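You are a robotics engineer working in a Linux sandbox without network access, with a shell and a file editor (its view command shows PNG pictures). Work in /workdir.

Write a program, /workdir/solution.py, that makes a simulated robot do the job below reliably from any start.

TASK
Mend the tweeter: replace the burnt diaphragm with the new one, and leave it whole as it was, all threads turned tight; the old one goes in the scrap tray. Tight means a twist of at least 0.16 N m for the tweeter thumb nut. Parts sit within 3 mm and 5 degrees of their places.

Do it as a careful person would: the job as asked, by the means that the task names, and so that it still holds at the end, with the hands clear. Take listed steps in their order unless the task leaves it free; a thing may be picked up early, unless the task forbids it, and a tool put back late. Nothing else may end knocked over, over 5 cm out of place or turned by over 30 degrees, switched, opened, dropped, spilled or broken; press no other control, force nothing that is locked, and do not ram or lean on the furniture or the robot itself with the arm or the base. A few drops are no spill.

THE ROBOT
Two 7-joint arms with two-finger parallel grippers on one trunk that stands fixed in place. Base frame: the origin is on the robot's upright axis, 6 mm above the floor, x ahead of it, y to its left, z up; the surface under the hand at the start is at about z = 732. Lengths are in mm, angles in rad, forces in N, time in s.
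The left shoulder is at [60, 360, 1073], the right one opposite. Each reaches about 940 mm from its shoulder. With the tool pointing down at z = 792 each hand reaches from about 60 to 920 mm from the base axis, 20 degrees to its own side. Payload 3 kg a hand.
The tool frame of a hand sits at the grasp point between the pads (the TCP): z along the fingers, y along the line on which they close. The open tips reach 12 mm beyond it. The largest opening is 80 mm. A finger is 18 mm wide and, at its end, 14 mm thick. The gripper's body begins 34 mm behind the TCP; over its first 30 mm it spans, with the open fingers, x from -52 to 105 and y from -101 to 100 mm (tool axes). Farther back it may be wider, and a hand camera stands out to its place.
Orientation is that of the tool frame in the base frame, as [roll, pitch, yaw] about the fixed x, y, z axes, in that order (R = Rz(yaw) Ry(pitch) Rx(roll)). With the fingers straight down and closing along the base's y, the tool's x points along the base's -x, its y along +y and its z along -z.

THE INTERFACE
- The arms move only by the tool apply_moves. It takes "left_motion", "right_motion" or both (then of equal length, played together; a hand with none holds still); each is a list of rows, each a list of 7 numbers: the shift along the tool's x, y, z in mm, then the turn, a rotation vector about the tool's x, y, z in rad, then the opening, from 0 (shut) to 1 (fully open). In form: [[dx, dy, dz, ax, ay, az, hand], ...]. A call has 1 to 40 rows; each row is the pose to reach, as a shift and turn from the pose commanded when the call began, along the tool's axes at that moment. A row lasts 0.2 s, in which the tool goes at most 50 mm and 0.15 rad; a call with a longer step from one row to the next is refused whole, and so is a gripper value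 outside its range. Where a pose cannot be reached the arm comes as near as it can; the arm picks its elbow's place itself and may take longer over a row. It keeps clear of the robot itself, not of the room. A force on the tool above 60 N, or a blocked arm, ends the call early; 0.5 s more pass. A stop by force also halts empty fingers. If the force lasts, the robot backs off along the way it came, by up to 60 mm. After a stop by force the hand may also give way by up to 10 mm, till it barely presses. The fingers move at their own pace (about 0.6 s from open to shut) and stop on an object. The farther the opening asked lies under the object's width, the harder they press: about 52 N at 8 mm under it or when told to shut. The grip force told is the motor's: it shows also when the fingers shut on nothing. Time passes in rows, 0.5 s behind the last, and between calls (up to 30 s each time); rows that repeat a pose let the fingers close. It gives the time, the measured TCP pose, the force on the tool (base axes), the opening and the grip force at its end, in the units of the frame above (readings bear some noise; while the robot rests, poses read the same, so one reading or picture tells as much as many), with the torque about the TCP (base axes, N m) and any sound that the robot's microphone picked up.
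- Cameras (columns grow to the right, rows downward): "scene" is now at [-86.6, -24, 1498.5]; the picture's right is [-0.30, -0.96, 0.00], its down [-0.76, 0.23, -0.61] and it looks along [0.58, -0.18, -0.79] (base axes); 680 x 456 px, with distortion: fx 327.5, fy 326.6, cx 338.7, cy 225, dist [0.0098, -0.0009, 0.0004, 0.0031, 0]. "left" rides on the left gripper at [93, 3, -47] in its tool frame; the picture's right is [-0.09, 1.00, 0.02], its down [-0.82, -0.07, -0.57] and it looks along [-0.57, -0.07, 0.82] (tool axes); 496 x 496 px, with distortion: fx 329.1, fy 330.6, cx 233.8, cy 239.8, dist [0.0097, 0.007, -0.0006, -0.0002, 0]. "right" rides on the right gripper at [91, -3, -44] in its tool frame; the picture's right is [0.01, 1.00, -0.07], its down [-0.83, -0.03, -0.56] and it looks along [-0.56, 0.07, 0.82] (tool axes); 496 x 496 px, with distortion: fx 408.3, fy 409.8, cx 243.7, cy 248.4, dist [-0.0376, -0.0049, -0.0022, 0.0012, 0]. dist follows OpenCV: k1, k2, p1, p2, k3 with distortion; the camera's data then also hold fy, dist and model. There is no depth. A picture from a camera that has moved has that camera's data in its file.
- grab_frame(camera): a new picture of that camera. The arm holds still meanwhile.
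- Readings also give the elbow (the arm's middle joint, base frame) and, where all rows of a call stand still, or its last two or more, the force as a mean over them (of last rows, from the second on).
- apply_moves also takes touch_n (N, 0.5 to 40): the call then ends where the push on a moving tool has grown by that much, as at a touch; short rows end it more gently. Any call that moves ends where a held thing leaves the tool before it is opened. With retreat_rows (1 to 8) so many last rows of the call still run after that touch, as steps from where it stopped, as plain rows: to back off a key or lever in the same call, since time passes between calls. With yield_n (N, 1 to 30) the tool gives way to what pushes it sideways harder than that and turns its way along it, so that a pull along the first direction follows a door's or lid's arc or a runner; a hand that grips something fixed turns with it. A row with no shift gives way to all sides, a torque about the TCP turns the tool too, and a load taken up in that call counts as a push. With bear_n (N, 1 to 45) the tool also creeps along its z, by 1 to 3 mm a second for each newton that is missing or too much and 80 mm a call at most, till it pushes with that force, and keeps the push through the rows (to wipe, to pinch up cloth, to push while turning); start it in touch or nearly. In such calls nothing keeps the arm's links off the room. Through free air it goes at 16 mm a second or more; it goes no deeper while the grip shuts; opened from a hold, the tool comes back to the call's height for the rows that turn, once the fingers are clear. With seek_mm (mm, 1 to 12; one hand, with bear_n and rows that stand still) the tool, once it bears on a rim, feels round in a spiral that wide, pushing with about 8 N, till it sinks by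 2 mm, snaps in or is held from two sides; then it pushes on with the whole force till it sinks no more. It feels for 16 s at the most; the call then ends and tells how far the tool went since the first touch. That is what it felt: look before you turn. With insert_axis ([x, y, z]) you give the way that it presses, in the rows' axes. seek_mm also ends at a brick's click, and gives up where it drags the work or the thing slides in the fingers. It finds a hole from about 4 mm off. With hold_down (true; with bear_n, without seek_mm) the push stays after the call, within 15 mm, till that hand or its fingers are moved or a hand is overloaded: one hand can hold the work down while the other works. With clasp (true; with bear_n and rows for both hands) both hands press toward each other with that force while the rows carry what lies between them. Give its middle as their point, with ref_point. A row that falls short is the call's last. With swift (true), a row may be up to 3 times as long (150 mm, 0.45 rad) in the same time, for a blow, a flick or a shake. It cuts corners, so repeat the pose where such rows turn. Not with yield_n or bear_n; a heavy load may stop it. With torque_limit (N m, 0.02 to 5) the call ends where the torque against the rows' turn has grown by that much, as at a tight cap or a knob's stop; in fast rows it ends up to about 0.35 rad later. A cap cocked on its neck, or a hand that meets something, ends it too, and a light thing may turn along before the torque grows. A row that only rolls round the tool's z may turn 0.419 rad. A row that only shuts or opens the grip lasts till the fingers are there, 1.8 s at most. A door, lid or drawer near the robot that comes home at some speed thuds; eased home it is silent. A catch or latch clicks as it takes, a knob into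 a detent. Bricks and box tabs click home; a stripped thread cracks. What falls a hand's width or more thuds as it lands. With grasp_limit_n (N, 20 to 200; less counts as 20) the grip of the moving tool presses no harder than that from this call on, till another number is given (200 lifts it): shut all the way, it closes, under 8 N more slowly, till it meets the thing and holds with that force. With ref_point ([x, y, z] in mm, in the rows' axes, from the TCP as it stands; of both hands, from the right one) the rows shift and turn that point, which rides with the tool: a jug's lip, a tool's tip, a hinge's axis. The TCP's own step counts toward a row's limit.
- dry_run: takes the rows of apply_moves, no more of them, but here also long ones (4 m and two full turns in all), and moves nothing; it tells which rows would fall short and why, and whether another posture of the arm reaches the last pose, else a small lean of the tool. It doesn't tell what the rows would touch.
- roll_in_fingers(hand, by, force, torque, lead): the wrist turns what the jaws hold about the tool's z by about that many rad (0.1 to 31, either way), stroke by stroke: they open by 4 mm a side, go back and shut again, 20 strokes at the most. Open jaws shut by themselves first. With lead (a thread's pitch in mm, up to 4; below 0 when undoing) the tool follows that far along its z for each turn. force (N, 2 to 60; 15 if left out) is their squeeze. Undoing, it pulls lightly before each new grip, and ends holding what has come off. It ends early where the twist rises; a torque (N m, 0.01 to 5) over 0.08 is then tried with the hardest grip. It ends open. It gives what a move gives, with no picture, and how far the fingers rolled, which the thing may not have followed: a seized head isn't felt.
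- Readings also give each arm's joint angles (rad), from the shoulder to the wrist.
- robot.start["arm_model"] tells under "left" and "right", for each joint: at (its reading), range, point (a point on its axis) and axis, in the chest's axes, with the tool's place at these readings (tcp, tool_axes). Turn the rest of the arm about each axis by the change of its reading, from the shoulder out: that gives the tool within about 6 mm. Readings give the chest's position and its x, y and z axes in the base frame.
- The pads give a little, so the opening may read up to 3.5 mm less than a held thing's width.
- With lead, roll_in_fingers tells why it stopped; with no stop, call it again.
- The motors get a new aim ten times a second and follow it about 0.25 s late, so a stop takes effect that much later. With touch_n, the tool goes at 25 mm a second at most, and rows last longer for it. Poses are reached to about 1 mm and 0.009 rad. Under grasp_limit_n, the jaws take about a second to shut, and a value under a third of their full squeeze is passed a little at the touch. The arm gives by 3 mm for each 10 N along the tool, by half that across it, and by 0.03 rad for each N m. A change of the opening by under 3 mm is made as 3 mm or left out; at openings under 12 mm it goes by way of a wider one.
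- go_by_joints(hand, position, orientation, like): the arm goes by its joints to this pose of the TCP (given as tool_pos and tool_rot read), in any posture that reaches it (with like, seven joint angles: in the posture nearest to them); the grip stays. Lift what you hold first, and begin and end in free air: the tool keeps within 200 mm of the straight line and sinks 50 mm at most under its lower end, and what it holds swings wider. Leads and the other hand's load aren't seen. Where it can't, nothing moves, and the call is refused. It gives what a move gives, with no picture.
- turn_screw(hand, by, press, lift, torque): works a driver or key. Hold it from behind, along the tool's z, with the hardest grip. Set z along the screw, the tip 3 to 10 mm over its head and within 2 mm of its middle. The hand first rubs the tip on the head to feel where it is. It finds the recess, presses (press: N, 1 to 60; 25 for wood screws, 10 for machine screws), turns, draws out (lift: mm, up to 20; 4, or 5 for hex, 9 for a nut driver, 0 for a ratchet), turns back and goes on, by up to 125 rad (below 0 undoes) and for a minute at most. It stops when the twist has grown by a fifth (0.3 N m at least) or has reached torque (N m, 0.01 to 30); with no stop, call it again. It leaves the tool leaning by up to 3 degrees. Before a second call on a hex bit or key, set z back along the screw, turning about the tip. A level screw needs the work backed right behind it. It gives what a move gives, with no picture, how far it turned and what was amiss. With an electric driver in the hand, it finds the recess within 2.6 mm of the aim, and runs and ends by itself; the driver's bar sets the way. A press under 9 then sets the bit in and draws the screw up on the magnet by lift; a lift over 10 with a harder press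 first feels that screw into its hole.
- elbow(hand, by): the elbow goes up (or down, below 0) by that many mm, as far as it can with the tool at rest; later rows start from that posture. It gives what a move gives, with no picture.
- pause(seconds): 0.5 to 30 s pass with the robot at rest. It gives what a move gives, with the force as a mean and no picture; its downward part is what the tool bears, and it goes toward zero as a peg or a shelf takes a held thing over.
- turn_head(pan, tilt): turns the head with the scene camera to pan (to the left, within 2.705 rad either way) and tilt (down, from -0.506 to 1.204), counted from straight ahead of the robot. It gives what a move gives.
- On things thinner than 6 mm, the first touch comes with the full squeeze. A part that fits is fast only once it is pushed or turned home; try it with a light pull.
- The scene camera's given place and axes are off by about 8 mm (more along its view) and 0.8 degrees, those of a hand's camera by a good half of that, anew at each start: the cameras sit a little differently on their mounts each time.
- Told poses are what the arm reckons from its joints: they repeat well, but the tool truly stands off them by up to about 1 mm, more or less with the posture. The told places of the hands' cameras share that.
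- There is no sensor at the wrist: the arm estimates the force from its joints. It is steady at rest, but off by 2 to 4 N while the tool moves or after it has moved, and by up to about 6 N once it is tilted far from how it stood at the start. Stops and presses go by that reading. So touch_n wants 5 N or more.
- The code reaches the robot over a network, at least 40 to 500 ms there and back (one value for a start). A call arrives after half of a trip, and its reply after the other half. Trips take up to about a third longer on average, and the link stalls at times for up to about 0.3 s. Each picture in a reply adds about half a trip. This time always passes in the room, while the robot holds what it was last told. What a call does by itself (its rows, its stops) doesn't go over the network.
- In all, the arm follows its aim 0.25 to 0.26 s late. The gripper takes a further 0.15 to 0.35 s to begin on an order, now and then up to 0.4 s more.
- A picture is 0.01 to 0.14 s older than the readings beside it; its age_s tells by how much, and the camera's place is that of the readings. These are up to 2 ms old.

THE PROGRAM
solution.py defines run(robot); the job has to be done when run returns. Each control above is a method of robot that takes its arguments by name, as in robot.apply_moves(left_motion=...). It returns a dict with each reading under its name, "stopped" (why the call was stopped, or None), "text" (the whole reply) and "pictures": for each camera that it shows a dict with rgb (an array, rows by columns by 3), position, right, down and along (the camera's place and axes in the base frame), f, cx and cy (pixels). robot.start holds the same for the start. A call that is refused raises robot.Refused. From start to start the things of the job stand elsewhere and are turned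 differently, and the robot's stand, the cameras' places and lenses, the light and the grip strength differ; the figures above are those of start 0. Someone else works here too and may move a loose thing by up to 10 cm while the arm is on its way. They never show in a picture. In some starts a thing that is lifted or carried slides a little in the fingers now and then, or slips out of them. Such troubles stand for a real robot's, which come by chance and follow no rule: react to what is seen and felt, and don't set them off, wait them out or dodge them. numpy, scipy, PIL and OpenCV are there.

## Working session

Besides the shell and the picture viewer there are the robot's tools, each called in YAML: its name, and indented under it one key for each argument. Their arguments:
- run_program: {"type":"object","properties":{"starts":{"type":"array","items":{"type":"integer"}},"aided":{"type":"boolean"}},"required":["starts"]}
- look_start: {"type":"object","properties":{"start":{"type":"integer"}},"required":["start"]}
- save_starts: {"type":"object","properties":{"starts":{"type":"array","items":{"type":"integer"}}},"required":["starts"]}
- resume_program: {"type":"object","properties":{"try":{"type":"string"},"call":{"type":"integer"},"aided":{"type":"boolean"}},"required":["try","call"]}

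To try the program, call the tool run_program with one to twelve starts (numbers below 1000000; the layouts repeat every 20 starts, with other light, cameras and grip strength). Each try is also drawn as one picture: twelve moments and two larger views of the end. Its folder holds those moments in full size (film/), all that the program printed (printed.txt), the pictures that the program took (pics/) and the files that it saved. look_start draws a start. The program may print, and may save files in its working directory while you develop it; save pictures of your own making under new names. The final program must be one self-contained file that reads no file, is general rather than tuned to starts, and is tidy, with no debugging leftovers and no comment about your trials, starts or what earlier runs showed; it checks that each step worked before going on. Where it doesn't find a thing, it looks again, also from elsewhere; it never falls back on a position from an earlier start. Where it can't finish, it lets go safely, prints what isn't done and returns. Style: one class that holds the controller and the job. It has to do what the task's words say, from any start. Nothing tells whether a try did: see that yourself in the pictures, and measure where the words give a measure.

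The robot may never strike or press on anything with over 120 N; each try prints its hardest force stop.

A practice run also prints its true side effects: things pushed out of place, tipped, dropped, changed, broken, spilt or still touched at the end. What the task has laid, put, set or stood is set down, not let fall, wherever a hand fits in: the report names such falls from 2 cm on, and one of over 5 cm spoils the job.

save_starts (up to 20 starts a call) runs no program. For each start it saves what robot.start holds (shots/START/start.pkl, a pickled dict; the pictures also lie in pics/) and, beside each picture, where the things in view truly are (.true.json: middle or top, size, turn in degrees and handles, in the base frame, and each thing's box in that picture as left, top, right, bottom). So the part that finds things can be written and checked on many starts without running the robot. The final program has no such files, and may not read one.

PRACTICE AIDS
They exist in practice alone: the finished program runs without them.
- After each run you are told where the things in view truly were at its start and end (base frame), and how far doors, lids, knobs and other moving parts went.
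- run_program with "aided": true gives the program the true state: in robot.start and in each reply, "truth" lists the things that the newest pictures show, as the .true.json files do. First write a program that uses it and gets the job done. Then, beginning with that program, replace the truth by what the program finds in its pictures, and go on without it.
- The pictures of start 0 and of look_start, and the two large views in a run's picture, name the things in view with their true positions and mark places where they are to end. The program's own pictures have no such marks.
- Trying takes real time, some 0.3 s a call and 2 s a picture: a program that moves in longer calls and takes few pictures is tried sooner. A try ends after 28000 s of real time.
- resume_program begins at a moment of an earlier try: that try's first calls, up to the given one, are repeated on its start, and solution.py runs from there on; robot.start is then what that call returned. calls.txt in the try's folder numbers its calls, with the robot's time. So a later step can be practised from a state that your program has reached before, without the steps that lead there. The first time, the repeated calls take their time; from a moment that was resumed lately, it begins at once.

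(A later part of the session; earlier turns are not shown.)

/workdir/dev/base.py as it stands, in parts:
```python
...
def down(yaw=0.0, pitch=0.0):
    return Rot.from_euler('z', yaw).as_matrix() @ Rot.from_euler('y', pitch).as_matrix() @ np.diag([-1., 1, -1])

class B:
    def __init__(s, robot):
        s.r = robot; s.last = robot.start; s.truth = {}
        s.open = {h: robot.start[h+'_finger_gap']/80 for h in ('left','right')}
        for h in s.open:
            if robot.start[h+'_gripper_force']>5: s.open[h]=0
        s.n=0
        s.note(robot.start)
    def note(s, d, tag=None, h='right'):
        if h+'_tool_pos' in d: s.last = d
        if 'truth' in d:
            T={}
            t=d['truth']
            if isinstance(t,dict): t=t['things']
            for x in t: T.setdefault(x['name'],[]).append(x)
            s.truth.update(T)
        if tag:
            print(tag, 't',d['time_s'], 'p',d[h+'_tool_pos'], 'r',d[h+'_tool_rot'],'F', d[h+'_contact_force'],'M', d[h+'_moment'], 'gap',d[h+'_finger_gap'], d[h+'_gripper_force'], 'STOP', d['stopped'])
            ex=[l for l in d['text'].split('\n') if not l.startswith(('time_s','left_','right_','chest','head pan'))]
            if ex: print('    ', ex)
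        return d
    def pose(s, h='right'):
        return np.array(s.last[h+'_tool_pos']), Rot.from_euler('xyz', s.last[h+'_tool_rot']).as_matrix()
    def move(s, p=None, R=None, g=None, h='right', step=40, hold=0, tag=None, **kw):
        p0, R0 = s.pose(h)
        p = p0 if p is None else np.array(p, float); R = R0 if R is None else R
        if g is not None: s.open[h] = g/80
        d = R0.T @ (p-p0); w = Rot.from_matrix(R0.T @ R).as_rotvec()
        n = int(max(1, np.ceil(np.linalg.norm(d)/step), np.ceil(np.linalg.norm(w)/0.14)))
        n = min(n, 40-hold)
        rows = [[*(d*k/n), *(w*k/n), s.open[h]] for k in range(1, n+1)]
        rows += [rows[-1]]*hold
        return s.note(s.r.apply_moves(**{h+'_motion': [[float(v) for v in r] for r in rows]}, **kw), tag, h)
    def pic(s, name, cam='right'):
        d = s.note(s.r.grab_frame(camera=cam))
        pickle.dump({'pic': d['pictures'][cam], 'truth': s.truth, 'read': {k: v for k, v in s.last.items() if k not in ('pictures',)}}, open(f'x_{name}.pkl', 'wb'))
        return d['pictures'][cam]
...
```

run_program:
  starts: [0]
  aided: true

```text
start 0: the program ran to its end; ended at 72 s after 13 calls; force stops 0; side effects: none; picture: runs/004_start0/film.png
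truly, at the start (base frame, mm): horn tweeter magnet middle [576.0, -28.0, 760.0], turned -132.0 degrees; throat cover middle [576.0, -28.0, 792.0], turned -132.0 degrees; new diaphragm middle [364.0, -278.0, 740.0], turned 142.0 degrees; tweeter thumb nut middle [607.0, 6.0, 791.0], turned -151.0 degrees; tweeter thumb nut middle [546.0, -63.0, 791.0], turned -149.0 degrees; burnt diaphragm middle [576.0, -28.0, 777.0], turned -132.0 degrees; scrap top [510.0, -276.0, 736.0], turned 33.0 degrees; scrap tray middle [510.0, -276.0, 743.0], turned 33.0 degrees; yellow plug middle [471.0, 194.0, 738.0], turned -94.0 degrees; level meter middle [633.0, 237.0, 759.0], turned -100.0 degrees; yellow plug middle [511.0, 294.0, 738.0], turned -98.0 degrees; yellow patch lead middle [402.0, 262.0, 735.0]; green plug middle [443.0, 342.0, 738.0], turned -112.0 degrees; green plug middle [478.0, 391.0, 738.0], turned -105.0 degrees; leaflet middle [795.0, -40.0, 856.0], turned -91.0 degrees; dummy load middle [619.0, 424.0, 759.0], turned -89.0 degrees
truly, at the end (base frame, mm): horn tweeter magnet middle [599.0, -53.0, 760.0], turned -131.0 degrees; throat cover middle [599.0, -52.0, 792.0], turned -131.0 degrees; new diaphragm middle [364.0, -278.0, 740.0], turned 142.0 degrees; tweeter thumb nut middle [630.0, -18.0, 791.0], turned -150.0 degrees; tweeter thumb nut middle [569.0, -87.0, 792.0], turned 64.0 degrees; burnt diaphragm middle [599.0, -52.0, 777.0], turned -131.0 degrees; scrap top [510.0, -276.0, 736.0], turned 33.0 degrees; scrap tray middle [510.0, -276.0, 743.0], turned 33.0 degrees; leaflet middle [795.0, -40.0, 856.0], turned -91.0 degrees; yellow plug middle [471.0, 194.0, 738.0], turned -94.0 degrees; level meter middle [633.0, 237.0, 759.0], turned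 -100.0 degrees; green plug middle [443.0, 342.0, 738.0], turned -112.0 degrees; yellow patch lead middle [402.0, 262.0, 735.0]; yellow plug middle [511.0, 294.0, 738.0], turned -98.0 degrees; green patch lead middle [373.0, 398.0, 735.0]; green plug middle [478.0, 391.0, 738.0], turned -105.0 degrees
one
     ["right joints allow a turn about the tool's z of: [2.967, -4.014]"]
roll t 22.0 p [546.0, -62.7, 808.1] r [3.14, 0.0, 0.698] F [-1.5, 0.1, 0.1] M [-0.24, -0.07, 0.15] gap 34.3 0.1 STOP None
     ['fingers rolled: -3.002', 'strokes: 2']
[{'name': 'tweeter thumb nut', 'centre': [607.0, 6.0, 791.0], 'size': [23.0, 23.0, 31.0], 'yaw': -151.0, 'tilt': 0, 'foot_top_z': [776.0, 806.0]}, {'name': 'tweeter thumb nut', 'centre': [546.0, -63.0, 791.0], 'size': [23.0, 23.0, 31.0], 'yaw': 23.0, 'tilt': 0, 'foot_top_z': [776.0, 807.0]}] [{'name': 'horn tweeter magnet', 'centre': [576.0, -28.0, 760.0], 'size': [113.0, 113.0, 57.0], 'yaw': -132.0, 'tilt': 0, 'foot_top_z': [732.0, 789.0]}]
roll t 67.6 p [545.8, -63.0, 827.6] r [-3.123, 0.006, -1.759] F [-0.7, 0.0, 0.1] M [-0.01, -0.1, -0.04] gap 0.0 39.9 STOP the grip shut on nothing
     ['fingers rolled: -0.698', 'strokes: 1', 'stopped: the grip shut on nothing']
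[{'name': 'tweeter thumb nut', 'centre': [630.0, -18.0, 791.0], 'size': [23.0, 23.0, 31.0], 'yaw': -150.0, 'tilt': 0, 'foot_top_z': [776.0, 806.0]}, {'name': 'tweeter thumb nut', 'centre': [569.0, -87.0, 792.0], 'size': [23.0, 23.0, 31.0], 'yaw': 64.0, 'tilt': 0, 'foot_top_z': [776.0, 807.0]}] [{'name': 'horn tweeter magnet', 'centre': [599.0, -53.0, 760.0], 'size': [113.0, 113.0, 57.0], 'yaw': -131.0, 'tilt': 0, 'foot_top_z': [732.0, 789.0]}]
dict_keys(['stopped', 'text', 'time_s', 'left_tool_pos', 'left_tool_rot', 'left_contact_force', 'left_mean force', 'left_moment', 'left_finger_gap', 'left_gripper_force', 'left_joint angles', 'left_elbow', 'right_tool_pos', 'right_tool_rot', 'right_contact_force', 'right_mean force', 'right_moment', 'right_finger_gap', 'right_gripper_force', 'right_joint angles', 'right_elbow', 'chest position', 'chest axes', 'head pan, tilt', 'fingers rolled', 'strokes', 'truth', 'pictures'])
up t 71.0 p [545.3, -62.8, 852.4] r [-3.123, 0.006, -1.759] F [-0.3, -0.3, -0.8] M [0.03, 0.07, -0.01] gap 33.9 0.0 STOP None
     ["right joints allow a turn about the tool's z of: [3.491, -3.491]"]
[{'name': 'tweeter thumb nut', 'centre': [630.0, -18.0, 791.0], 'size': [23.0, 23.0, 31.0], 'yaw': -150.0, 'tilt': 0, 'foot_top_z': [776.0, 806.0]}, {'name': 'tweeter thumb nut', 'centre': [569.0, -87.0, 792.0], 'size': [23.0, 23.0, 31.0], 'yaw': 64.0, 'tilt': 0, 'foot_top_z': [776.0, 807.0]}] [{'name': 'horn tweeter magnet', 'centre': [599.0, -53.0, 760.0], 'size': [113.0, 113.0, 57.0], 'yaw': -131.0, 'tilt': 0, 'foot_top_z': [732.0, 789.0]}]
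```

```bash
cd /workdir; grep -v "^\[{" runs/004_start0/printed.txt | cut -c1-250 | head -12; cat runs/004_start0/calls.txt
```

```text
above t 4.6 p [545.3, -62.7, 865.4] r [-3.138, 0.002, -2.306] F [-0.9, -0.8, 0.1] M [0.05, -0.11, 0.1] gap 34.3 0.1 STOP None
     ["right joints allow a turn about the tool's z of: [2.967, -4.014]"]
above t 5.8 p [545.9, -63.0, 827.5] r [3.136, -0.002, -2.306] F [0.0, -0.5, 0.6] M [0.05, 0.07, 0.11] gap 34.3 0.0 STOP None
     ["right joints allow a turn about the tool's z of: [2.967, -4.014]"]
above t 7.0 p [545.5, -62.6, 826.0] r [-3.138, 0.002, -2.305] F [-0.5, -0.2, 0.6] M [0.08, 0.02, 0.07] gap 34.3 0.1 STOP None
     ["right joints allow a turn about the tool's z of: [2.967, -4.014]"]
at t 8.7 p [545.4, -61.9, 807.6] r [3.138, -0.002, -2.299] F [-0.5, -0.8, -0.4] M [-0.05, 0.01, -0.05] gap 34.3 0.1 STOP None
     ["right joints allow a turn about the tool's z of: [2.967, -4.014]"]
at t 9.8 p [546.0, -62.3, 807.8] r [-3.138, 0.002, -2.304] F [-0.4, -0.7, -1.0] M [-0.05, -0.03, -0.01] gap 34.3 0.0 STOP None
     ["right joints allow a turn about the tool's z of: [2.967, -4.014]"]
roll t 22.0 p [546.0, -62.7, 808.1] r [3.14, 0.0, 0.698] F [-1.5, 0.1, 0.1] M [-0.24, -0.07, 0.15] gap 34.3 0.1 STOP None
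     ['fingers rolled: -3.002', 'strokes: 2']
1 1.8 s apply_moves
2 4.6 s apply_moves
3 5.8 s apply_moves
4 7.0 s apply_moves
5 8.7 s apply_moves
6 9.8 s apply_moves
7 10.2 s grab_frame
8 22.0 s roll_in_fingers
9 22.4 s grab_frame
10 67.6 s roll_in_fingers
11 68.0 s grab_frame
12 71.0 s apply_moves
13 71.4 s grab_frame
```

View /workdir/runs/004_start0/film.png

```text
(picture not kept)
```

```bash
cd /workdir; python3 - <<'EOF'
s=open('dev/base.py').read()
s=s.replace("        s.note(robot.start)\n","        s.note(robot.start)\n        s.cmd={h:s.pose(h) for h in s.open}\n")
s=s.replace("        p0, R0 = s.pose(h)\n","        p0, R0 = s.cmd[h]\n")
s=s.replace("np.ceil(np.linalg.norm(w)/0.14)))","np.ceil(np.linalg.norm(w)/turn)))").replace("step=40, hold","step=40, turn=0.14, hold")
s=s.replace("        return s.note(s.r.apply_moves(**{h+'_motion': [[float(v) for v in r] for r in rows]}, **kw), tag, h)",
"""        d = s.note(s.r.apply_moves(**{h+'_motion': [[float(v) for v in r] for r in rows]}, **kw), tag, h)
        s.cmd[h] = s.pose(h) if d['stopped'] or 'bear_n' in kw or 'yield_n' in kw else (p, R)
        return d
    def tr(s, *names):
        print('      TRUE', [(x['name'][:6]+x['name'][-4:], x['centre'], x['yaw'], x['tilt'], x['foot_top_z']) for k in s.truth for x in s.truth[k] if any(n in k for n in names)])""")
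s=s.replace("'left_','right_','chest','head pan'","'left_','right_','chest','head pan','right joints','left joints'").replace("'M', d[h+'_moment'],","d.get(h+'_mean force',''),'M', d[h+'_moment'],")
open('dev/base.py','w').write(s)
EOF
cat dev/base.py - > solution.py <<'EOF'
def run(robot):
    b = B(robot)
    b.move([400,300,1078],h='left')
    n=np.array([545.6,-62.5,806.3]); yaw=np.radians(48)
    R=down(yaw-0.75)
    b.move(n+[0,0,40],R,g=31,tag='above')
    p=n+[0,0,0]
    b.move(p,R,tag='at',touch_n=8)
    b.pic('at')
    for i in range(30):
        b.move(g=0,grasp_limit_n=40,tag='shut' if i<2 else None)
        p=p+[0,0,0.3]
        b.move(p,down(yaw+0.75),tag='turn' if i<2 else None)
        d=b.move(p+[0,0,2],hold=2,tag=f'pull{i}')
        b.tr('nut','magnet')
        if min(x['centre'][0]-10*x['centre'][2] for x in b.truth['tweeter thumb nut'])<546-10*(791+p[2]-n[2]+2.6): break
        if i>2 and abs(d['right_contact_force'][2])<1.5: break
        b.move(p)
        b.move(g=31,tag='open' if i<2 else None)
        b.move(p,R,turn=0.4,tag='back' if i<2 else None)
    b.move(p+[0,0,25],tag='up',touch_n=6)
    b.pic('up')
    b.tr('nut','magnet')
EOF
```

```text
(no output)
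```

run_program:
  starts: [0]
  aided: true

```text
start 0: the program ran to its end; ended at 243 s after 135 calls; force stops 0; side effects: hd nut1 is still touched; picture: runs/005_start0/film.png
truly, at the start (base frame, mm): horn tweeter magnet middle [576.0, -28.0, 760.0], turned -132.0 degrees; throat cover middle [576.0, -28.0, 792.0], turned -132.0 degrees; new diaphragm middle [364.0, -278.0, 740.0], turned 142.0 degrees; tweeter thumb nut middle [607.0, 6.0, 791.0], turned -151.0 degrees; tweeter thumb nut middle [546.0, -63.0, 791.0], turned -149.0 degrees; burnt diaphragm middle [576.0, -28.0, 777.0], turned -132.0 degrees; scrap top [510.0, -276.0, 736.0], turned 33.0 degrees; scrap tray middle [510.0, -276.0, 743.0], turned 33.0 degrees; yellow plug middle [471.0, 194.0, 738.0], turned -94.0 degrees; level meter middle [633.0, 237.0, 759.0], turned -100.0 degrees; yellow plug middle [511.0, 294.0, 738.0], turned -98.0 degrees; yellow patch lead middle [402.0, 262.0, 735.0]; green plug middle [443.0, 342.0, 738.0], turned -112.0 degrees; green plug middle [478.0, 391.0, 738.0], turned -105.0 degrees; leaflet middle [795.0, -40.0, 856.0], turned -91.0 degrees; dummy load middle [619.0, 424.0, 759.0], turned -89.0 degrees
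truly, at the end (base frame, mm): horn tweeter magnet middle [576.0, -29.0, 760.0], turned -131.0 degrees; throat cover middle [576.0, -29.0, 792.0], turned -131.0 degrees; new diaphragm middle [364.0, -278.0, 740.0], turned 142.0 degrees; tweeter thumb nut middle [606.0, 6.0, 791.0], turned -150.0 degrees; tweeter thumb nut middle [545.0, -63.0, 821.0], turned -56.0 degrees; burnt diaphragm middle [576.0, -29.0, 777.0], turned -131.0 degrees; scrap top [510.0, -276.0, 736.0], turned 33.0 degrees; scrap tray middle [510.0, -276.0, 743.0], turned 33.0 degrees; leaflet middle [795.0, -40.0, 856.0], turned -91.0 degrees; yellow plug middle [471.0, 194.0, 738.0], turned -94.0 degrees; level meter middle [633.0, 237.0, 759.0], turned -100.0 degrees; green plug middle [443.0, 342.0, 738.0], turned -112.0 degrees; yellow patch lead middle [402.0, 262.0, 735.0]; yellow plug middle [511.0, 294.0, 738.0], turned -98.0 degrees; green patch lead middle [373.0, 398.0, 735.0]; green plug middle [478.0, 391.0, 738.0], turned -105.0 degrees
0])]
pull16 t 187.7 p [545.9, -63.3, 811.1] r [3.142, -0.004, -1.557] F [-0.4, 0.9, -6.0] [-0.08, 1.08, -5.48] M [0.04, -0.13, -0.16] gap 21.4 35.8 STOP None
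      TRUE [('horn tgnet', [576.0, -29.0, 760.0], -131.0, 0, [732.0, 789.0]), ('tweete nut', [606.0, 6.0, 791.0], -150.0, 0, [776.0, 806.0]), ('tweete nut', [545.0, -63.0, 795.0], -126.0, 0, [780.0, 810.0])]
pull17 t 198.4 p [545.9, -63.6, 811.3] r [-3.14, -0.005, -1.553] F [3.6, -0.6, -4.8] [3.59, -0.56, -4.75] M [0.29, -0.04, -0.01] gap 21.4 36.2 STOP None
      TRUE [('horn tgnet', [576.0, -29.0, 760.0], -131.0, 0, [732.0, 789.0]), ('tweete nut', [606.0, 6.0, 791.0], -150.0, 0, [776.0, 806.0]), ('tweete nut', [545.0, -63.0, 795.0], -40.0, 0, [780.0, 811.0])]
pull18 t 209.1 p [545.8, -63.1, 811.6] r [-3.14, -0.002, -1.559] F [-1.8, -0.1, -6.4] [-1.37, 0.04, -5.97] M [0.13, -0.45, -0.01] gap 21.4 35.8 STOP None
      TRUE [('horn tgnet', [576.0, -29.0, 760.0], -131.0, 0, [731.0, 789.0]), ('tweete nut', [606.0, 6.0, 791.0], -150.0, 0, [776.0, 806.0]), ('tweete nut', [545.0, -63.0, 796.0], 45.0, 0, [780.0, 811.0])]
pull19 t 219.3 p [545.7, -63.3, 811.7] r [-3.142, 0.0, -1.558] F [-0.6, -0.7, -6.3] [-0.13, -0.46, -5.87] M [0.04, -0.08, -0.04] gap 21.4 35.8 STOP None
      TRUE [('horn tgnet', [576.0, -29.0, 760.0], -131.0, 0, [732.0, 789.0]), ('tweete nut', [606.0, 6.0, 791.0], -150.0, 0, [776.0, 806.0]), ('tweete nut', [545.0, -63.0, 796.0], 131.0, 0, [780.0, 811.0])]
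pull20 t 230.0 p [545.6, -63.2, 812.1] r [3.141, -0.003, -1.558] F [0.3, 0.3, -7.4] [0.55, 0.59, -7.03] M [-0.01, 0.2, 0.12] gap 21.4 35.2 STOP None
      TRUE [('horn tgnet', [576.0, -29.0, 760.0], -131.0, 0, [732.0, 789.0]), ('tweete nut', [606.0, 6.0, 791.0], -150.0, 0, [776.0, 806.0]), ('tweete nut', [545.0, -63.0, 796.0], -143.0, 0, [781.0, 811.0])]
pull21 t 240.5 p [545.6, -63.4, 814.7] r [-3.142, 0.002, -1.555] F [-1.8, -1.1, -1.2] [-1.68, -1.17, -1.25] M [0.08, -0.18, -0.12] gap 21.8 35.2 STOP None
      TRUE [('horn tgnet', [576.0, -29.0, 760.0], -131.0, 0, [732.0, 789.0]), ('tweete nut', [606.0, 6.0, 791.0], -150.0, 0, [776.0, 806.0]), ('tweete nut', [545.0, -63.0, 798.0], -56.0, 0, [783.0, 814.0])]
up t 242.4 p [545.1, -63.4, 837.5] r [-3.142, 0.002, -1.555] F [0.0, -1.5, -0.6]  M [0.13, 0.02, -0.08] gap 21.8 36.2 STOP None
      TRUE [('horn tgnet', [576.0, -29.0, 760.0], -131.0, 0, [732.0, 789.0]), ('tweete nut', [606.0, 6.0, 791.0], -150.0, 0, [776.0, 806.0]), ('tweete nut', [545.0, -63.0, 821.0], -56.0, 0, [806.0, 837.0])]
```

```bash
cd /workdir; cat $(ls -d runs/* | tail -1)/printed.txt | sed "s/('tweete nut', \[607[^)]*), //; s/\.0,/,/g; s/\.0\]/]/g" | cut -c1-250
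```

```text
above t 5.2 p [545.4, -62.5, 846.3] r [-3.14, -0.001, -3.056] F [-0.6, -2.1, 0.8]  M [0.27, 0.17, 0.06] gap 31.2 0.1 STOP None
at t 7.7 p [545.5, -63.7, 806.5] r [3.142, 0, -3.056] F [-2.2, 0.5, 0.4]  M [-0.13, -0.14, -0.03] gap 31.2 0.1 STOP None
shut t 10.1 p [545.5, -63.1, 805.6] r [3.142, 0, -3.056] F [-2.2, 0.2, 0.3] [-2.01, 0.52, 0.41] M [-0.01, -0.16, -0.01] gap 21.8 36.1 STOP None
turn t 13.2 p [545.9, -63.7, 805.9] r [-3.14, 0, -1.552] F [2.6, -1.1, -0.8]  M [-0.05, 0.08, 0.08] gap 21.8 36.3 STOP None
pull0 t 14.7 p [545.9, -63.7, 805.9] r [-3.14, 0, -1.552] F [4, -0.3, -5.4] [4, -0.2, -5.55] M [-0.02, 0.06, 0.07] gap 21.8 35.9 STOP None
      TRUE [('horn tgnet', [576, -29, 760], -131, 0, [732, 789]), ('tweete nut', [546, -63, 791], -63, 0, [776, 807])]
open t 17.3 p [545.1, -63.2, 805.8] r [-3.14, 0, -1.555] F [0.2, -0.8, -0.7] [1.13, -0.87, -1.56] M [0, 0.17, 0] gap 30.8 0.1 STOP None
back t 19.0 p [545.7, -63.6, 806.2] r [3.14, -0.002, -3.065] F [-0.3, -0.2, -0.7]  M [-0.08, 0.18, -0.02] gap 30.8 0.0 STOP None
shut t 20.7 p [545.7, -62.9, 806.3] r [3.14, -0.002, -3.056] F [-0.2, 0.1, -0.4] [-0.21, 0.19, -0.44] M [-0.1, 0.18, -0.06] gap 21.8 35.9 STOP None
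turn t 23.9 p [546.1, -63.4, 806.6] r [-3.14, -0.002, -1.553] F [2, -1.5, 1]  M [0.15, 0.06, -0.09] gap 21.8 35.7 STOP None
pull1 t 25.4 p [546.1, -63.4, 806.6] r [-3.14, -0.002, -1.555] F [3.4, -0.7, -3.6] [3.46, -0.67, -3.77] M [0.18, 0.02, -0.09] gap 21.8 35.6 STOP None
      TRUE [('horn tgnet', [576, -29, 760], -131, 0, [732, 789]), ('tweete nut', [546, -63, 791], 24, 0, [776, 807])]
open t 28.0 p [544.9, -63.1, 806.8] r [-3.14, -0.002, -1.555] F [-0.6, -1.2, 1.4] [0.37, -1.45, 0.75] M [0.16, -0.02, -0.12] gap 31.6 0.2 STOP None
back t 29.9 p [545.8, -62.4, 806.6] r [3.142, -0.002, -3.058] F [-0.3, -0.3, 0.2]  M [-0.06, -0.05, 0] gap 31.6 0.1 STOP None
pull2 t 36.4 p [546.1, -63.4, 806.6] r [-3.139, -0.004, -1.552] F [2.9, 0.2, -4.9] [2.93, 0.11, -4.86] M [-0.2, -0.05, 0.26] gap 21.4 35.9 STOP None
      TRUE [('horn tgnet', [576, -29, 760], -131, 0, [732, 789]), ('tweete nut', [546, -63, 792], 110, 0, [776, 807])]
pull3 t 47.1 p [546.1, -63.7, 807.5] r [-3.14, -0.004, -1.548] F [3.7, -0.9, -4.6] [3.63, -0.9, -4.56] M [0.09, -0.05, 0.08] gap 21.4 36.3 STOP None
      TRUE [('horn tgnet', [576, -28, 760], -132, 0, [731, 789]), ('tweete nut', [545, -63, 792], -164, 0, [777, 807])]
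pull4 t 58.0 p [546, -63.1, 807.2] r [-3.138, -0.004, -1.56] F [0.2, -0.1, -6.5] [0.62, 0.08, -6.14] M [-0.08, -0.09, 0.02] gap 21.4 36.3 STOP None
      TRUE [('horn tgnet', [576, -28, 760], -132, 0, [732, 789]), ('tweete nut', [545, -63, 792], -78, 0, [777, 808])]
pull5 t 68.3 p [545.9, -63.2, 808.1] r [-3.138, 0, -1.555] F [3.7, 1.4, -5.9] [3.75, 1.39, -5.88] M [-0.08, -0.07, 0.14] gap 21.8 35.7 STOP None
      TRUE [('horn tgnet', [576, -28, 760], -132, 0, [732, 789]), ('tweete nut', [545, -63, 792], 8, 0, [777, 808])]
pull6 t 79.0 p [545.9, -62.8, 808.5] r [3.141, -0.003, -1.557] F [-0.1, -0.4, -6.5] [0.24, -0.31, -5.82] M [0.03, 0, 0.06] gap 21.8 36.5 STOP None
      TRUE [('horn tgnet', [576, -28, 760], -132, 0, [732, 789]), ('tweete nut', [545, -63, 793], 94, 0, [777, 808])]
pull7 t 89.7 p [545.9, -63.1, 808.6] r [-3.142, 0, -1.558] F [0.4, 0.1, -5.7] [0.85, 0.38, -5.28] M [0.04, 0.01, 0.01] gap 21.8 36.4 STOP None
      TRUE [('horn tgnet', [576, -28, 760], -132, 0, [732, 789]), ('tweete nut', [545, -63, 793], -180, 0, [778, 808])]
pull8 t 100.4 p [545.9, -63, 808.6] r [3.141, 0, -1.554] F [-1, -0.5, -5.7] [-0.69, -0.3, -5.25] M [0.11, -0.26, 0.15] gap 21.8 36.0 STOP None
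      TRUE [('horn tgnet', [576, -28, 760], -132, 0, [732, 789]), ('tweete nut', [545, -63, 793], -94, 0, [778, 809])]
pull9 t 111.1 p [546, -63.4, 809.2] r [-3.142, 0, -1.554] F [-0.1, 0.3, -4.7] [0.45, 0.37, -3.97] M [0.18, -0.03, 0.14] gap 21.4 35.4 STOP None
      TRUE [('horn tgnet', [576, -28, 760], -132, 0, [732, 789]), ('tweete nut', [545, -63, 793], -8, 0, [778, 809])]
pull10 t 122.0 p [545.7, -63.1, 809.2] r [3.14, -0.001, -1.557] F [-0.1, 0.4, -5.7] [0.43, 0.6, -5.28] M [0.08, -0.08, 0.29] gap 21.4 36.8 STOP None
      TRUE [('horn tgnet', [576, -29, 760], -131, 0, [732, 789]), ('tweete nut', [545, -63, 794], 77, 0, [778, 809])]
pull11 t 132.8 p [545.7, -63.5, 809.4] r [-3.138, 0, -1.559] F [3.3, -0.4, -5.5] [3.32, -0.46, -5.55] M [0.2, -0.08, 0.01] gap 21.4 36.0 STOP None
      TRUE [('horn tgnet', [576, -29, 760], -132, 0, [732, 789]), ('tweete nut', [545, -63, 794], 164, 0, [778, 809])]
pull12 t 145.0 p [545.7, -63.1, 810.2] r [-3.14, -0.005, -1.553] F [-1.2, 0.4, -6.5] [-0.9, 0.66, -5.97] M [0.1, -0.17, 0.16] gap 21.4 35.7 STOP None
      TRUE [('horn tgnet', [576, -29, 760], -132, 0, [732, 789]), ('tweete nut', [545, -63, 794], -110, 0, [779, 809])]
pull13 t 155.7 p [545.9, -63.2, 810.3] r [-3.14, 0, -1.558] F [1.5, 1.1, -5.4] [1.93, 1.25, -5.11] M [-0.22, 0.17, 0.15] gap 21.4 35.6 STOP None
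      TRUE [('horn tgnet', [576, -29, 760], -132, 0, [732, 789]), ('tweete nut', [545, -63, 794], -24, 0, [779, 810])]
pull14 t 166.1 p [545.7, -63.4, 810.7] r [3.142, -0.005, -1.559] F [0.1, -0.9, -6] [0.44, -0.75, -5.39] M [0.25, 0.01, 0.04] gap 21.8 36.3 STOP None
      TRUE [('horn tgnet', [576, -29, 760], -131, 0, [732, 789]), ('tweete nut', [606, 6, 791], -150, 0, [776, 806]), ('tweete nut', [545, -63, 795], 62, 0, [779, 810])]
pull15 t 176.8 p [545.9, -63.1, 811] r [-3.14, -0.003, -1.555] F [0.4, 0.1, -6.1] [0.83, 0.33, -5.64] M [0.08, -0.01, 0.01] gap 21.8 35.6 STOP None
      TRUE [('horn tgnet', [576, -29, 760], -131, 0, [732, 789]), ('tweete nut', [606, 6, 791], -150, 0, [776, 806]), ('tweete nut', [545, -63, 795], 148, 0, [779, 810])]
pull16 t 187.7 p [545.9, -63.3, 811.1] r [3.142, -0.004, -1.557] F [-0.4, 0.9, -6] [-0.08, 1.08, -5.48] M [0.04, -0.13, -0.16] gap 21.4 35.8 STOP None
      TRUE [('horn tgnet', [576, -29, 760], -131, 0, [732, 789]), ('tweete nut', [606, 6, 791], -150, 0, [776, 806]), ('tweete nut', [545, -63, 795], -126, 0, [780, 810])]
pull17 t 198.4 p [545.9, -63.6, 811.3] r [-3.14, -0.005, -1.553] F [3.6, -0.6, -4.8] [3.59, -0.56, -4.75] M [0.29, -0.04, -0.01] gap 21.4 36.2 STOP None
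      TRUE [('horn tgnet', [576, -29, 760], -131, 0, [732, 789]), ('tweete nut', [606, 6, 791], -150, 0, [776, 806]), ('tweete nut', [545, -63, 795], -40, 0, [780, 811])]
pull18 t 209.1 p [545.8, -63.1, 811.6] r [-3.14, -0.002, -1.559] F [-1.8, -0.1, -6.4] [-1.37, 0.04, -5.97] M [0.13, -0.45, -0.01] gap 21.4 35.8 STOP None
      TRUE [('horn tgnet', [576, -29, 760], -131, 0, [731, 789]), ('tweete nut', [606, 6, 791], -150, 0, [776, 806]), ('tweete nut', [545, -63, 796], 45, 0, [780, 811])]
pull19 t 219.3 p [545.7, -63.3, 811.7] r [-3.142, 0, -1.558] F [-0.6, -0.7, -6.3] [-0.13, -0.46, -5.87] M [0.04, -0.08, -0.04] gap 21.4 35.8 STOP None
      TRUE [('horn tgnet', [576, -29, 760], -131, 0, [732, 789]), ('tweete nut', [606, 6, 791], -150, 0, [776, 806]), ('tweete nut', [545, -63, 796], 131, 0, [780, 811])]
pull20 t 230.0 p [545.6, -63.2, 812.1] r [3.141, -0.003, -1.558] F [0.3, 0.3, -7.4] [0.55, 0.59, -7.03] M [-0.01, 0.2, 0.12] gap 21.4 35.2 STOP None
      TRUE [('horn tgnet', [576, -29, 760], -131, 0, [732, 789]), ('tweete nut', [606, 6, 791], -150, 0, [776, 806]), ('tweete nut', [545, -63, 796], -143, 0, [781, 811])]
pull21 t 240.5 p [545.6, -63.4, 814.7] r [-3.142, 0.002, -1.555] F [-1.8, -1.1, -1.2] [-1.68, -1.17, -1.25] M [0.08, -0.18, -0.12] gap 21.8 35.2 STOP None
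      TRUE [('horn tgnet', [576, -29, 760], -131, 0, [732, 789]), ('tweete nut', [606, 6, 791], -150, 0, [776, 806]), ('tweete nut', [545, -63, 798], -56, 0, [783, 814])]
up t 242.4 p [545.1, -63.4, 837.5] r [-3.142, 0.002, -1.555] F [0, -1.5, -0.6]  M [0.13, 0.02, -0.08] gap 21.8 36.2 STOP None
      TRUE [('horn tgnet', [576, -29, 760], -131, 0, [732, 789]), ('tweete nut', [606, 6, 791], -150, 0, [776, 806]), ('tweete nut', [545, -63, 821], -56, 0, [806, 837])]
```

```bash
cd /workdir; cat dev/base.py - > solution.py <<'EOF'
import time
def run(robot):
    t0=time.time()
    b = B(robot)
    b.move([400,300,1078],h='left')
    nuts=b.truth['tweeter thumb nut']; nt=min(nuts,key=lambda x:x['centre'][1])
    n=np.array([*nt['centre'][:2],nt['foot_top_z'][1]]); yaw=np.radians(b.truth['throat cover'][0]['yaw']%180)
    if yaw>2.9: yaw-=np.pi
    def tr():
        x=min(b.truth['tweeter thumb nut'],key=lambda x:np.hypot(*(n[:2]-x['centre'][:2]))); m=b.truth['horn tweeter magnet'][0]
        d=b.last
        print('t',d['time_s'],'real',round(time.time()-t0),'hand',round(np.degrees(d['right_tool_rot'][2]),1),'nut-mag',x['yaw']-m['yaw'],'mag',m['yaw'],m['centre'][:2],'Mz',d['right_moment'][2],'F',d['right_contact_force'],d['right_finger_gap'],d['right_gripper_force'],d['stopped'],d.get('sound',''))
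    w=nt['size'][0]
    b.move(n+[0,0,40],down(yaw+0.8),g=w+7)
    b.move(n,touch_n=8); tr()
    b.move(g=0); tr()
    b.move(R=down(yaw+0.8+0.0),hold=1); tr()
    for i in range(1,15):
        b.move(R=down(yaw+0.8-0.1*i),hold=1); tr()
    b.move(g=w+7); tr()
    b.move(R=down(yaw-0.8)); 
    o=(w+7)/80; rows=[]
    for k in range(3):
        rows+=[[0,0,0,0,0,0,0]]+[[0,0,0,0,0,-0.4*j,0] for j in (1,2,3,4)]+[[0,0,0,0,0,-1.6,o]]
        if k<2: rows+=[[0,0,0,0,0,-0.4*j,o] for j in (3,2,1,0)]
    tr()
    b.note(robot.apply_moves(right_motion=rows),'fast'); tr()
    for k in range(4):
        d=b.note(robot.roll_in_fingers(hand='right',by=1.5,force=20,torque=0.25,lead=1.0),'roll'); tr()
        b.cmd['right']=b.pose()
        b.move(n,down(yaw+0.8),g=w+7)
EOF
```

```text
(no output)
```

run_program:
  starts: [0,5,2]
  aided: true

```text
start 0: the program ran to its end; ended at 86 s after 30 calls; force stops 0; side effects: none; picture: runs/006_start0/film.png
truly, at the start (base frame, mm): horn tweeter magnet middle [576.0, -28.0, 760.0], turned -132.0 degrees; throat cover middle [576.0, -28.0, 792.0], turned -132.0 degrees; new diaphragm middle [364.0, -278.0, 740.0], turned 142.0 degrees; tweeter thumb nut middle [607.0, 6.0, 791.0], turned -151.0 degrees; tweeter thumb nut middle [546.0, -63.0, 791.0], turned -149.0 degrees; burnt diaphragm middle [576.0, -28.0, 777.0], turned -132.0 degrees; scrap top [510.0, -276.0, 736.0], turned 33.0 degrees; scrap tray middle [510.0, -276.0, 743.0], turned 33.0 degrees; yellow plug middle [471.0, 194.0, 738.0], turned -94.0 degrees; level meter middle [633.0, 237.0, 759.0], turned -100.0 degrees; yellow plug middle [511.0, 294.0, 738.0], turned -98.0 degrees; yellow patch lead middle [402.0, 262.0, 735.0];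 green plug middle [443.0, 342.0, 738.0], turned -112.0 degrees; green plug middle [478.0, 391.0, 738.0], turned -105.0 degrees; leaflet middle [795.0, -40.0, 856.0], turned -91.0 degrees; dummy load middle [619.0, 424.0, 759.0], turned -89.0 degrees
truly, at the end (base frame, mm): horn tweeter magnet middle [576.0, -29.0, 760.0], turned -131.0 degrees; throat cover middle [576.0, -29.0, 792.0], turned -131.0 degrees; new diaphragm middle [364.0, -278.0, 740.0], turned 142.0 degrees; tweeter thumb nut middle [606.0, 6.0, 791.0], turned -150.0 degrees; tweeter thumb nut middle [545.0, -64.0, 790.0], turned 64.0 degrees; burnt diaphragm middle [576.0, -29.0, 777.0], turned -131.0 degrees; scrap top [510.0, -276.0, 736.0], turned 33.0 degrees; scrap tray middle [510.0, -276.0, 743.0], turned 33.0 degrees; leaflet middle [795.0, -40.0, 856.0], turned -91.0 degrees; yellow plug middle [471.0, 194.0, 738.0], turned -94.0 degrees; level meter middle [633.0, 237.0, 759.0], turned -100.0 degrees; green plug middle [443.0, 342.0, 738.0], turned -112.0 degrees; yellow patch lead middle [402.0, 262.0, 735.0]; yellow plug middle [511.0, 294.0, 738.0], turned -98.0 degrees; green patch lead middle [373.0, 398.0, 735.0]; green plug middle [478.0, 391.0, 738.0], turned -105.0 degrees
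132.0 [576.0, -28.0] Mz 0.09 F [-4.4, -0.1, 0.5] 21.8 52.3 None 
t 21.6 real 36 hand -132.1 nut-mag 297.0 mag -132.0 [576.0, -28.0] Mz -0.01 F [-3.8, -0.1, 1.0] 21.8 52.0 None 
t 23.0 real 39 hand -137.5 nut-mag 292.0 mag -132.0 [576.0, -28.0] Mz -0.02 F [-3.5, -0.4, 1.6] 21.8 51.7 None 
t 24.3 real 43 hand -143.6 nut-mag 285.0 mag -132.0 [576.0, -28.0] Mz -0.08 F [-4.3, -0.1, 0.5] 21.8 51.7 None 
t 25.6 real 46 hand -149.3 nut-mag 280.0 mag -132.0 [576.0, -28.0] Mz 0.03 F [-2.7, 0.2, 0.5] 21.8 52.1 None 
t 26.9 real 50 hand -154.7 nut-mag 274.0 mag -132.0 [576.0, -28.0] Mz 0.03 F [-3.1, 0.8, 0.0] 21.8 51.9 None 
t 28.2 real 53 hand -160.8 nut-mag 268.0 mag -132.0 [576.0, -28.0] Mz 0.05 F [-3.3, 0.7, 0.0] 21.8 52.2 None 
t 29.5 real 56 hand -166.3 nut-mag 263.0 mag -132.0 [576.0, -28.0] Mz 0.03 F [-6.2, 1.1, 0.4] 21.8 52.1 None 
t 31.8 real 60 hand -166.4 nut-mag 263.0 mag -132.0 [576.0, -28.0] Mz 0.02 F [-0.6, 0.4, -0.7] 29.6 0.0 None 
t 33.1 real 61 hand -178.0 nut-mag 263.0 mag -132.0 [576.0, -28.0] Mz 0.02 F [-1.3, -0.4, 0.7] 29.6 0.0 None 
fast t 42.2 p [545.8, -63.8, 806.0] r [3.142, 0.002, -1.508] F [-1.3, -1.5, -0.5]  M [0.09, 0.07, 0.18] gap 30.0 0.1 STOP None
t 42.2 real 77 hand -86.4 nut-mag 180.0 mag -131.0 [576.0, -29.0] Mz 0.18 F [-1.3, -1.5, -0.5] 30.0 0.1 None 
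roll t 50.0 p [545.7, -63.7, 805.8] r [3.14, 0.002, -3.004] F [-0.1, -0.2, 0.3] [-0.31, -0.19, 0.32] M [0.03, 0.08, 0.03] gap 34.7 0.1 STOP None
     ['fingers rolled: 1.501', 'strokes: 2']
t 50.0 real 94 hand -172.1 nut-mag 94.0 mag -131.0 [576.0, -29.0] Mz 0.03 F [-0.1, -0.2, 0.3] 34.7 0.1 None 
roll t 60.9 p [547.3, -63.4, 805.0] r [3.142, -0.002, -3.002] F [-0.1, 0.1, -0.8] [-0.11, 0.1, -0.77] M [-0.13, -0.05, 0.03] gap 34.7 0.1 STOP None
     ['fingers rolled: 1.501', 'strokes: 2']
t 60.9 real 113 hand -172.0 nut-mag 8.0 mag -131.0 [576.0, -29.0] Mz 0.03 F [-0.1, 0.1, -0.8] 34.7 0.1 None 
roll t 71.9 p [546.8, -63.4, 806.1] r [3.14, 0.0, -3.009] F [0.1, 0.2, -0.6] [0.23, 0.15, -0.71] M [-0.03, 0.14, -0.08] gap 35.1 0.0 STOP None
     ['fingers rolled: 1.501', 'strokes: 2']
t 71.9 real 131 hand -172.4 nut-mag 281.0 mag -131.0 [576.0, -29.0] Mz -0.08 F [0.1, 0.2, -0.6] 35.1 0.0 None 
roll t 83.0 p [546.3, -63.5, 806.1] r [-3.142, 0.0, -2.999] F [-1.1, -0.7, 0.1] [-1.09, -0.72, 0.19] M [0.12, -0.14, 0.11] gap 35.1 0.0 STOP None
     ['fingers rolled: 1.501', 'strokes: 2']
t 83.0 real 150 hand -171.8 nut-mag 195.0 mag -131.0 [576.0, -29.0] Mz 0.11 F [-1.1, -0.7, 0.1] 35.1 0.0 None

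start 5: the program crashed; ended at 0 s after 1 calls; force stops 0; side effects: none; picture: runs/006_start5/film.png
truly, at the start (base frame, mm): horn tweeter magnet middle [566.0, -134.0, 771.0], turned -122.0 degrees; throat cover middle [566.0, -134.0, 800.0], turned -122.0 degrees; new diaphragm middle [405.0, -353.0, 752.0], turned 105.0 degrees; tweeter thumb nut middle [589.0, -97.0, 798.0], turned -122.0 degrees; tweeter thumb nut middle [544.0, -170.0, 798.0], turned -122.0 degrees; burnt diaphragm middle [566.0, -134.0, 786.0], turned -122.0 degrees; scrap top [581.0, -300.0, 748.0], turned -82.0 degrees; scrap tray middle [581.0, -300.0, 756.0], turned -82.0 degrees; yellow plug middle [488.0, 143.0, 751.0], turned -80.0 degrees; level meter middle [670.0, 210.0, 772.0], turned -79.0 degrees; leaflet middle [850.0, -90.0, 877.0], turned -79.0 degrees; yellow patch lead middle [388.0, 168.0, 747.0]; yellow plug middle [462.0, 251.0, 751.0], turned -56.0 degrees
truly, at the end (base frame, mm): horn tweeter magnet middle [566.0, -134.0, 771.0], turned -122.0 degrees; throat cover middle [566.0, -134.0, 800.0], turned -122.0 degrees; new diaphragm middle [405.0, -353.0, 752.0], turned 105.0 degrees; tweeter thumb nut middle [589.0, -97.0, 798.0], turned -122.0 degrees; tweeter thumb nut middle [544.0, -170.0, 798.0], turned -122.0 degrees; burnt diaphragm middle [566.0, -134.0, 786.0], turned -122.0 degrees; scrap top [581.0, -300.0, 748.0], turned -82.0 degrees; scrap tray middle [581.0, -300.0, 756.0], turned -82.0 degrees; yellow plug middle [488.0, 143.0, 751.0], turned -80.0 degrees; level meter middle [670.0, 210.0, 772.0], turned -79.0 degrees; leaflet middle [850.0, -90.0, 877.0], turned -79.0 degrees; yellow patch lead middle [388.0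, 168.0, 747.0]; yellow plug middle [462.0, 251.0, 751.0], turned -56.0 degrees
Traceback (most recent call last):
  File "solution.py", line 58, in run
    b.move([400,300,1078],h='left')
    ~~~~~~^^^^^^^^^^^^^^^^^^^^^^^^^
  File "solution.py", line 41, in move
    d = s.note(s.r.apply_moves(**{h+'_motion': [[float(v) for v in r] for r in rows]}, **kw), tag, h)
               ~~~~~~~~~~~~~~~^^^^^^^^^^^^^^^^^^^^^^^^^^^^^^^^^^^^^^^^^^^^^^^^^^^^^^^^^^^^^^
Refused: 1.00125 is not a number from 0 to 1

start 2: the program ran to its end; ended at 63 s after 30 calls; force stops 0; side effects: none; picture: runs/006_start2/film.png
truly, at the start (base frame, mm): horn tweeter magnet middle [421.0, -80.0, 770.0], turned -41.0 degrees; throat cover middle [421.0, -80.0, 803.0], turned -41.0 degrees; new diaphragm middle [420.0, -264.0, 748.0], turned 72.0 degrees; tweeter thumb nut middle [384.0, -49.0, 801.0], turned -41.0 degrees; tweeter thumb nut middle [457.0, -112.0, 801.0], turned -41.0 degrees; scrap top [557.0, -255.0, 743.0], turned -130.0 degrees; level meter middle [613.0, 261.0, 766.0], turned -77.0 degrees; leaflet middle [774.0, -47.0, 867.0], turned -79.0 degrees; yellow plug middle [457.0, 272.0, 746.0], turned -156.0 degrees; yellow plug middle [497.0, 318.0, 747.0], turned -140.0 degrees; green patch lead middle [425.0, 343.0, 743.0]; yellow patch lead middle [413.0, 359.0, 746.0]; green plug middle [503.0, 399.0, 746.0], turned -46.0 degrees; green plug middle [488.0, 404.0, 746.0], turned -47.0 degrees; scrap tray middle [557.0, -255.0, 750.0], turned -130.0 degrees; dummy load middle [592.0, 461.0, 766.0], turned -86.0 degrees
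truly, at the end (base frame, mm): horn tweeter magnet middle [421.0, -80.0, 770.0], turned -41.0 degrees; throat cover middle [421.0, -80.0, 803.0], turned -41.0 degrees; new diaphragm middle [420.0, -264.0, 748.0], turned 72.0 degrees; tweeter thumb nut middle [384.0, -49.0, 801.0], turned -41.0 degrees; tweeter thumb nut middle [457.0, -112.0, 801.0], turned -41.0 degrees; scrap top [557.0, -255.0, 743.0], turned -130.0 degrees; scrap tray middle [557.0, -255.0, 750.0], turned -130.0 degrees; leaflet middle [774.0, -47.0, 867.0], turned -79.0 degrees; yellow plug middle [457.0, 272.0, 746.0], turned -156.0 degrees; yellow patch lead middle [413.0, 359.0, 746.0]; green patch lead middle [425.0, 343.0, 743.0]; yellow plug middle [497.0, 318.0, 747.0], turned -140.0 degrees; green plug middle [488.0, 404.0, 746.0], turned -47.0 degrees; green plug middle [503.0, 399.0, 746.0], turned -46.0 degrees; orange plug middle [432.0, 463.0, 747.0], turned -67.0 degrees; level meter middle [613.0, 261.0, 766.0], turned -77.0 degrees
, -3.0, 0.9] 0.0 36.9 None 
t 24.6 real 13 hand 38.8 nut-mag 0.0 mag -41.0 [421.0, -80.0] Mz -0.03 F [-0.2, -2.2, 1.2] 0.0 37.1 None 
t 25.7 real 14 hand 39.3 nut-mag 0.0 mag -41.0 [421.0, -80.0] Mz -0.07 F [0.7, -2.2, 1.2] 0.0 36.9 None 
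t 26.7 real 14 hand 39.3 nut-mag 0.0 mag -41.0 [421.0, -80.0] Mz -0.08 F [0.9, -2.3, 1.1] 0.0 37.2 None 
t 27.8 real 15 hand 39.2 nut-mag 0.0 mag -41.0 [421.0, -80.0] Mz -0.04 F [1.2, -1.2, 1.9] 0.0 37.0 None 
t 29.3 real 16 hand 39.3 nut-mag 0.0 mag -41.0 [421.0, -80.0] Mz -0.09 F [0.0, -0.3, 1.2] 31.0 0.1 None 
t 30.4 real 16 hand 39.3 nut-mag 0.0 mag -41.0 [421.0, -80.0] Mz -0.06 F [0.5, 0.0, 1.3] 31.0 0.1 None 
fast t 40.2 p [433.7, -146.0, 862.7] r [3.141, -0.007, 2.283] F [-0.1, -0.4, 1.5]  M [0.0, 0.13, 0.03] gap 31.0 0.0 STOP None
t 40.2 real 21 hand 130.8 nut-mag 0.0 mag -41.0 [421.0, -80.0] Mz 0.03 F [-0.1, -0.4, 1.5] 31.0 0.0 None 
roll t 43.8 p [433.7, -146.2, 862.7] r [3.14, -0.009, 2.283] F [1.3, -1.3, 1.7] [1.3, -1.38, 1.68] M [0.19, 0.25, -0.06] gap 0.0 4.8 STOP the jaws are shut, and hold nothing
     ['fingers rolled: 0.0', 'strokes: 0', 'stopped: the jaws are shut, and hold nothing']
t 43.8 real 23 hand 130.8 nut-mag 0.0 mag -41.0 [421.0, -80.0] Mz -0.06 F [1.3, -1.3, 1.7] 0.0 4.8 the jaws are shut, and hold nothing 
roll t 50.9 p [450.1, -120.0, 831.2] r [-3.136, -0.009, 0.729] F [0.1, -1.2, 0.0] [-0.04, -1.09, 0.11] M [0.19, 0.01, 0.14] gap 0.0 0.2 STOP the jaws are shut, and hold nothing
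     ['fingers rolled: 0.0', 'strokes: 0', 'stopped: the jaws are shut, and hold nothing']
t 50.9 real 27 hand 41.8 nut-mag 0.0 mag -41.0 [421.0, -80.0] Mz 0.14 F [0.1, -1.2, 0.0] 0.0 0.2 the jaws are shut, and hold nothing 
roll t 56.4 p [450.1, -120.0, 831.2] r [-3.136, -0.009, 0.729] F [0.1, -1.1, 0.2] [-0.06, -1.1, 0.15] M [0.17, -0.01, 0.12] gap 0.0 9.7 STOP the jaws are shut, and hold nothing
     ['fingers rolled: 0.0', 'strokes: 0', 'stopped: the jaws are shut, and hold nothing']
t 56.4 real 29 hand 41.8 nut-mag 0.0 mag -41.0 [421.0, -80.0] Mz 0.12 F [0.1, -1.1, 0.2] 0.0 9.7 the jaws are shut, and hold nothing 
roll t 61.5 p [450.1, -120.0, 831.2] r [-3.136, -0.009, 0.729] F [-0.1, -1.1, 0.3] [-0.04, -1.07, 0.13] M [0.17, -0.02, 0.12] gap 0.0 4.2 STOP the jaws are shut, and hold nothing
     ['fingers rolled: 0.0', 'strokes: 0', 'stopped: the jaws are shut, and hold nothing']
t 61.5 real 32 hand 41.8 nut-mag 0.0 mag -41.0 [421.0, -80.0] Mz 0.12 F [-0.1, -1.1, 0.3] 0.0 4.2 the jaws are shut, and hold nothing
```

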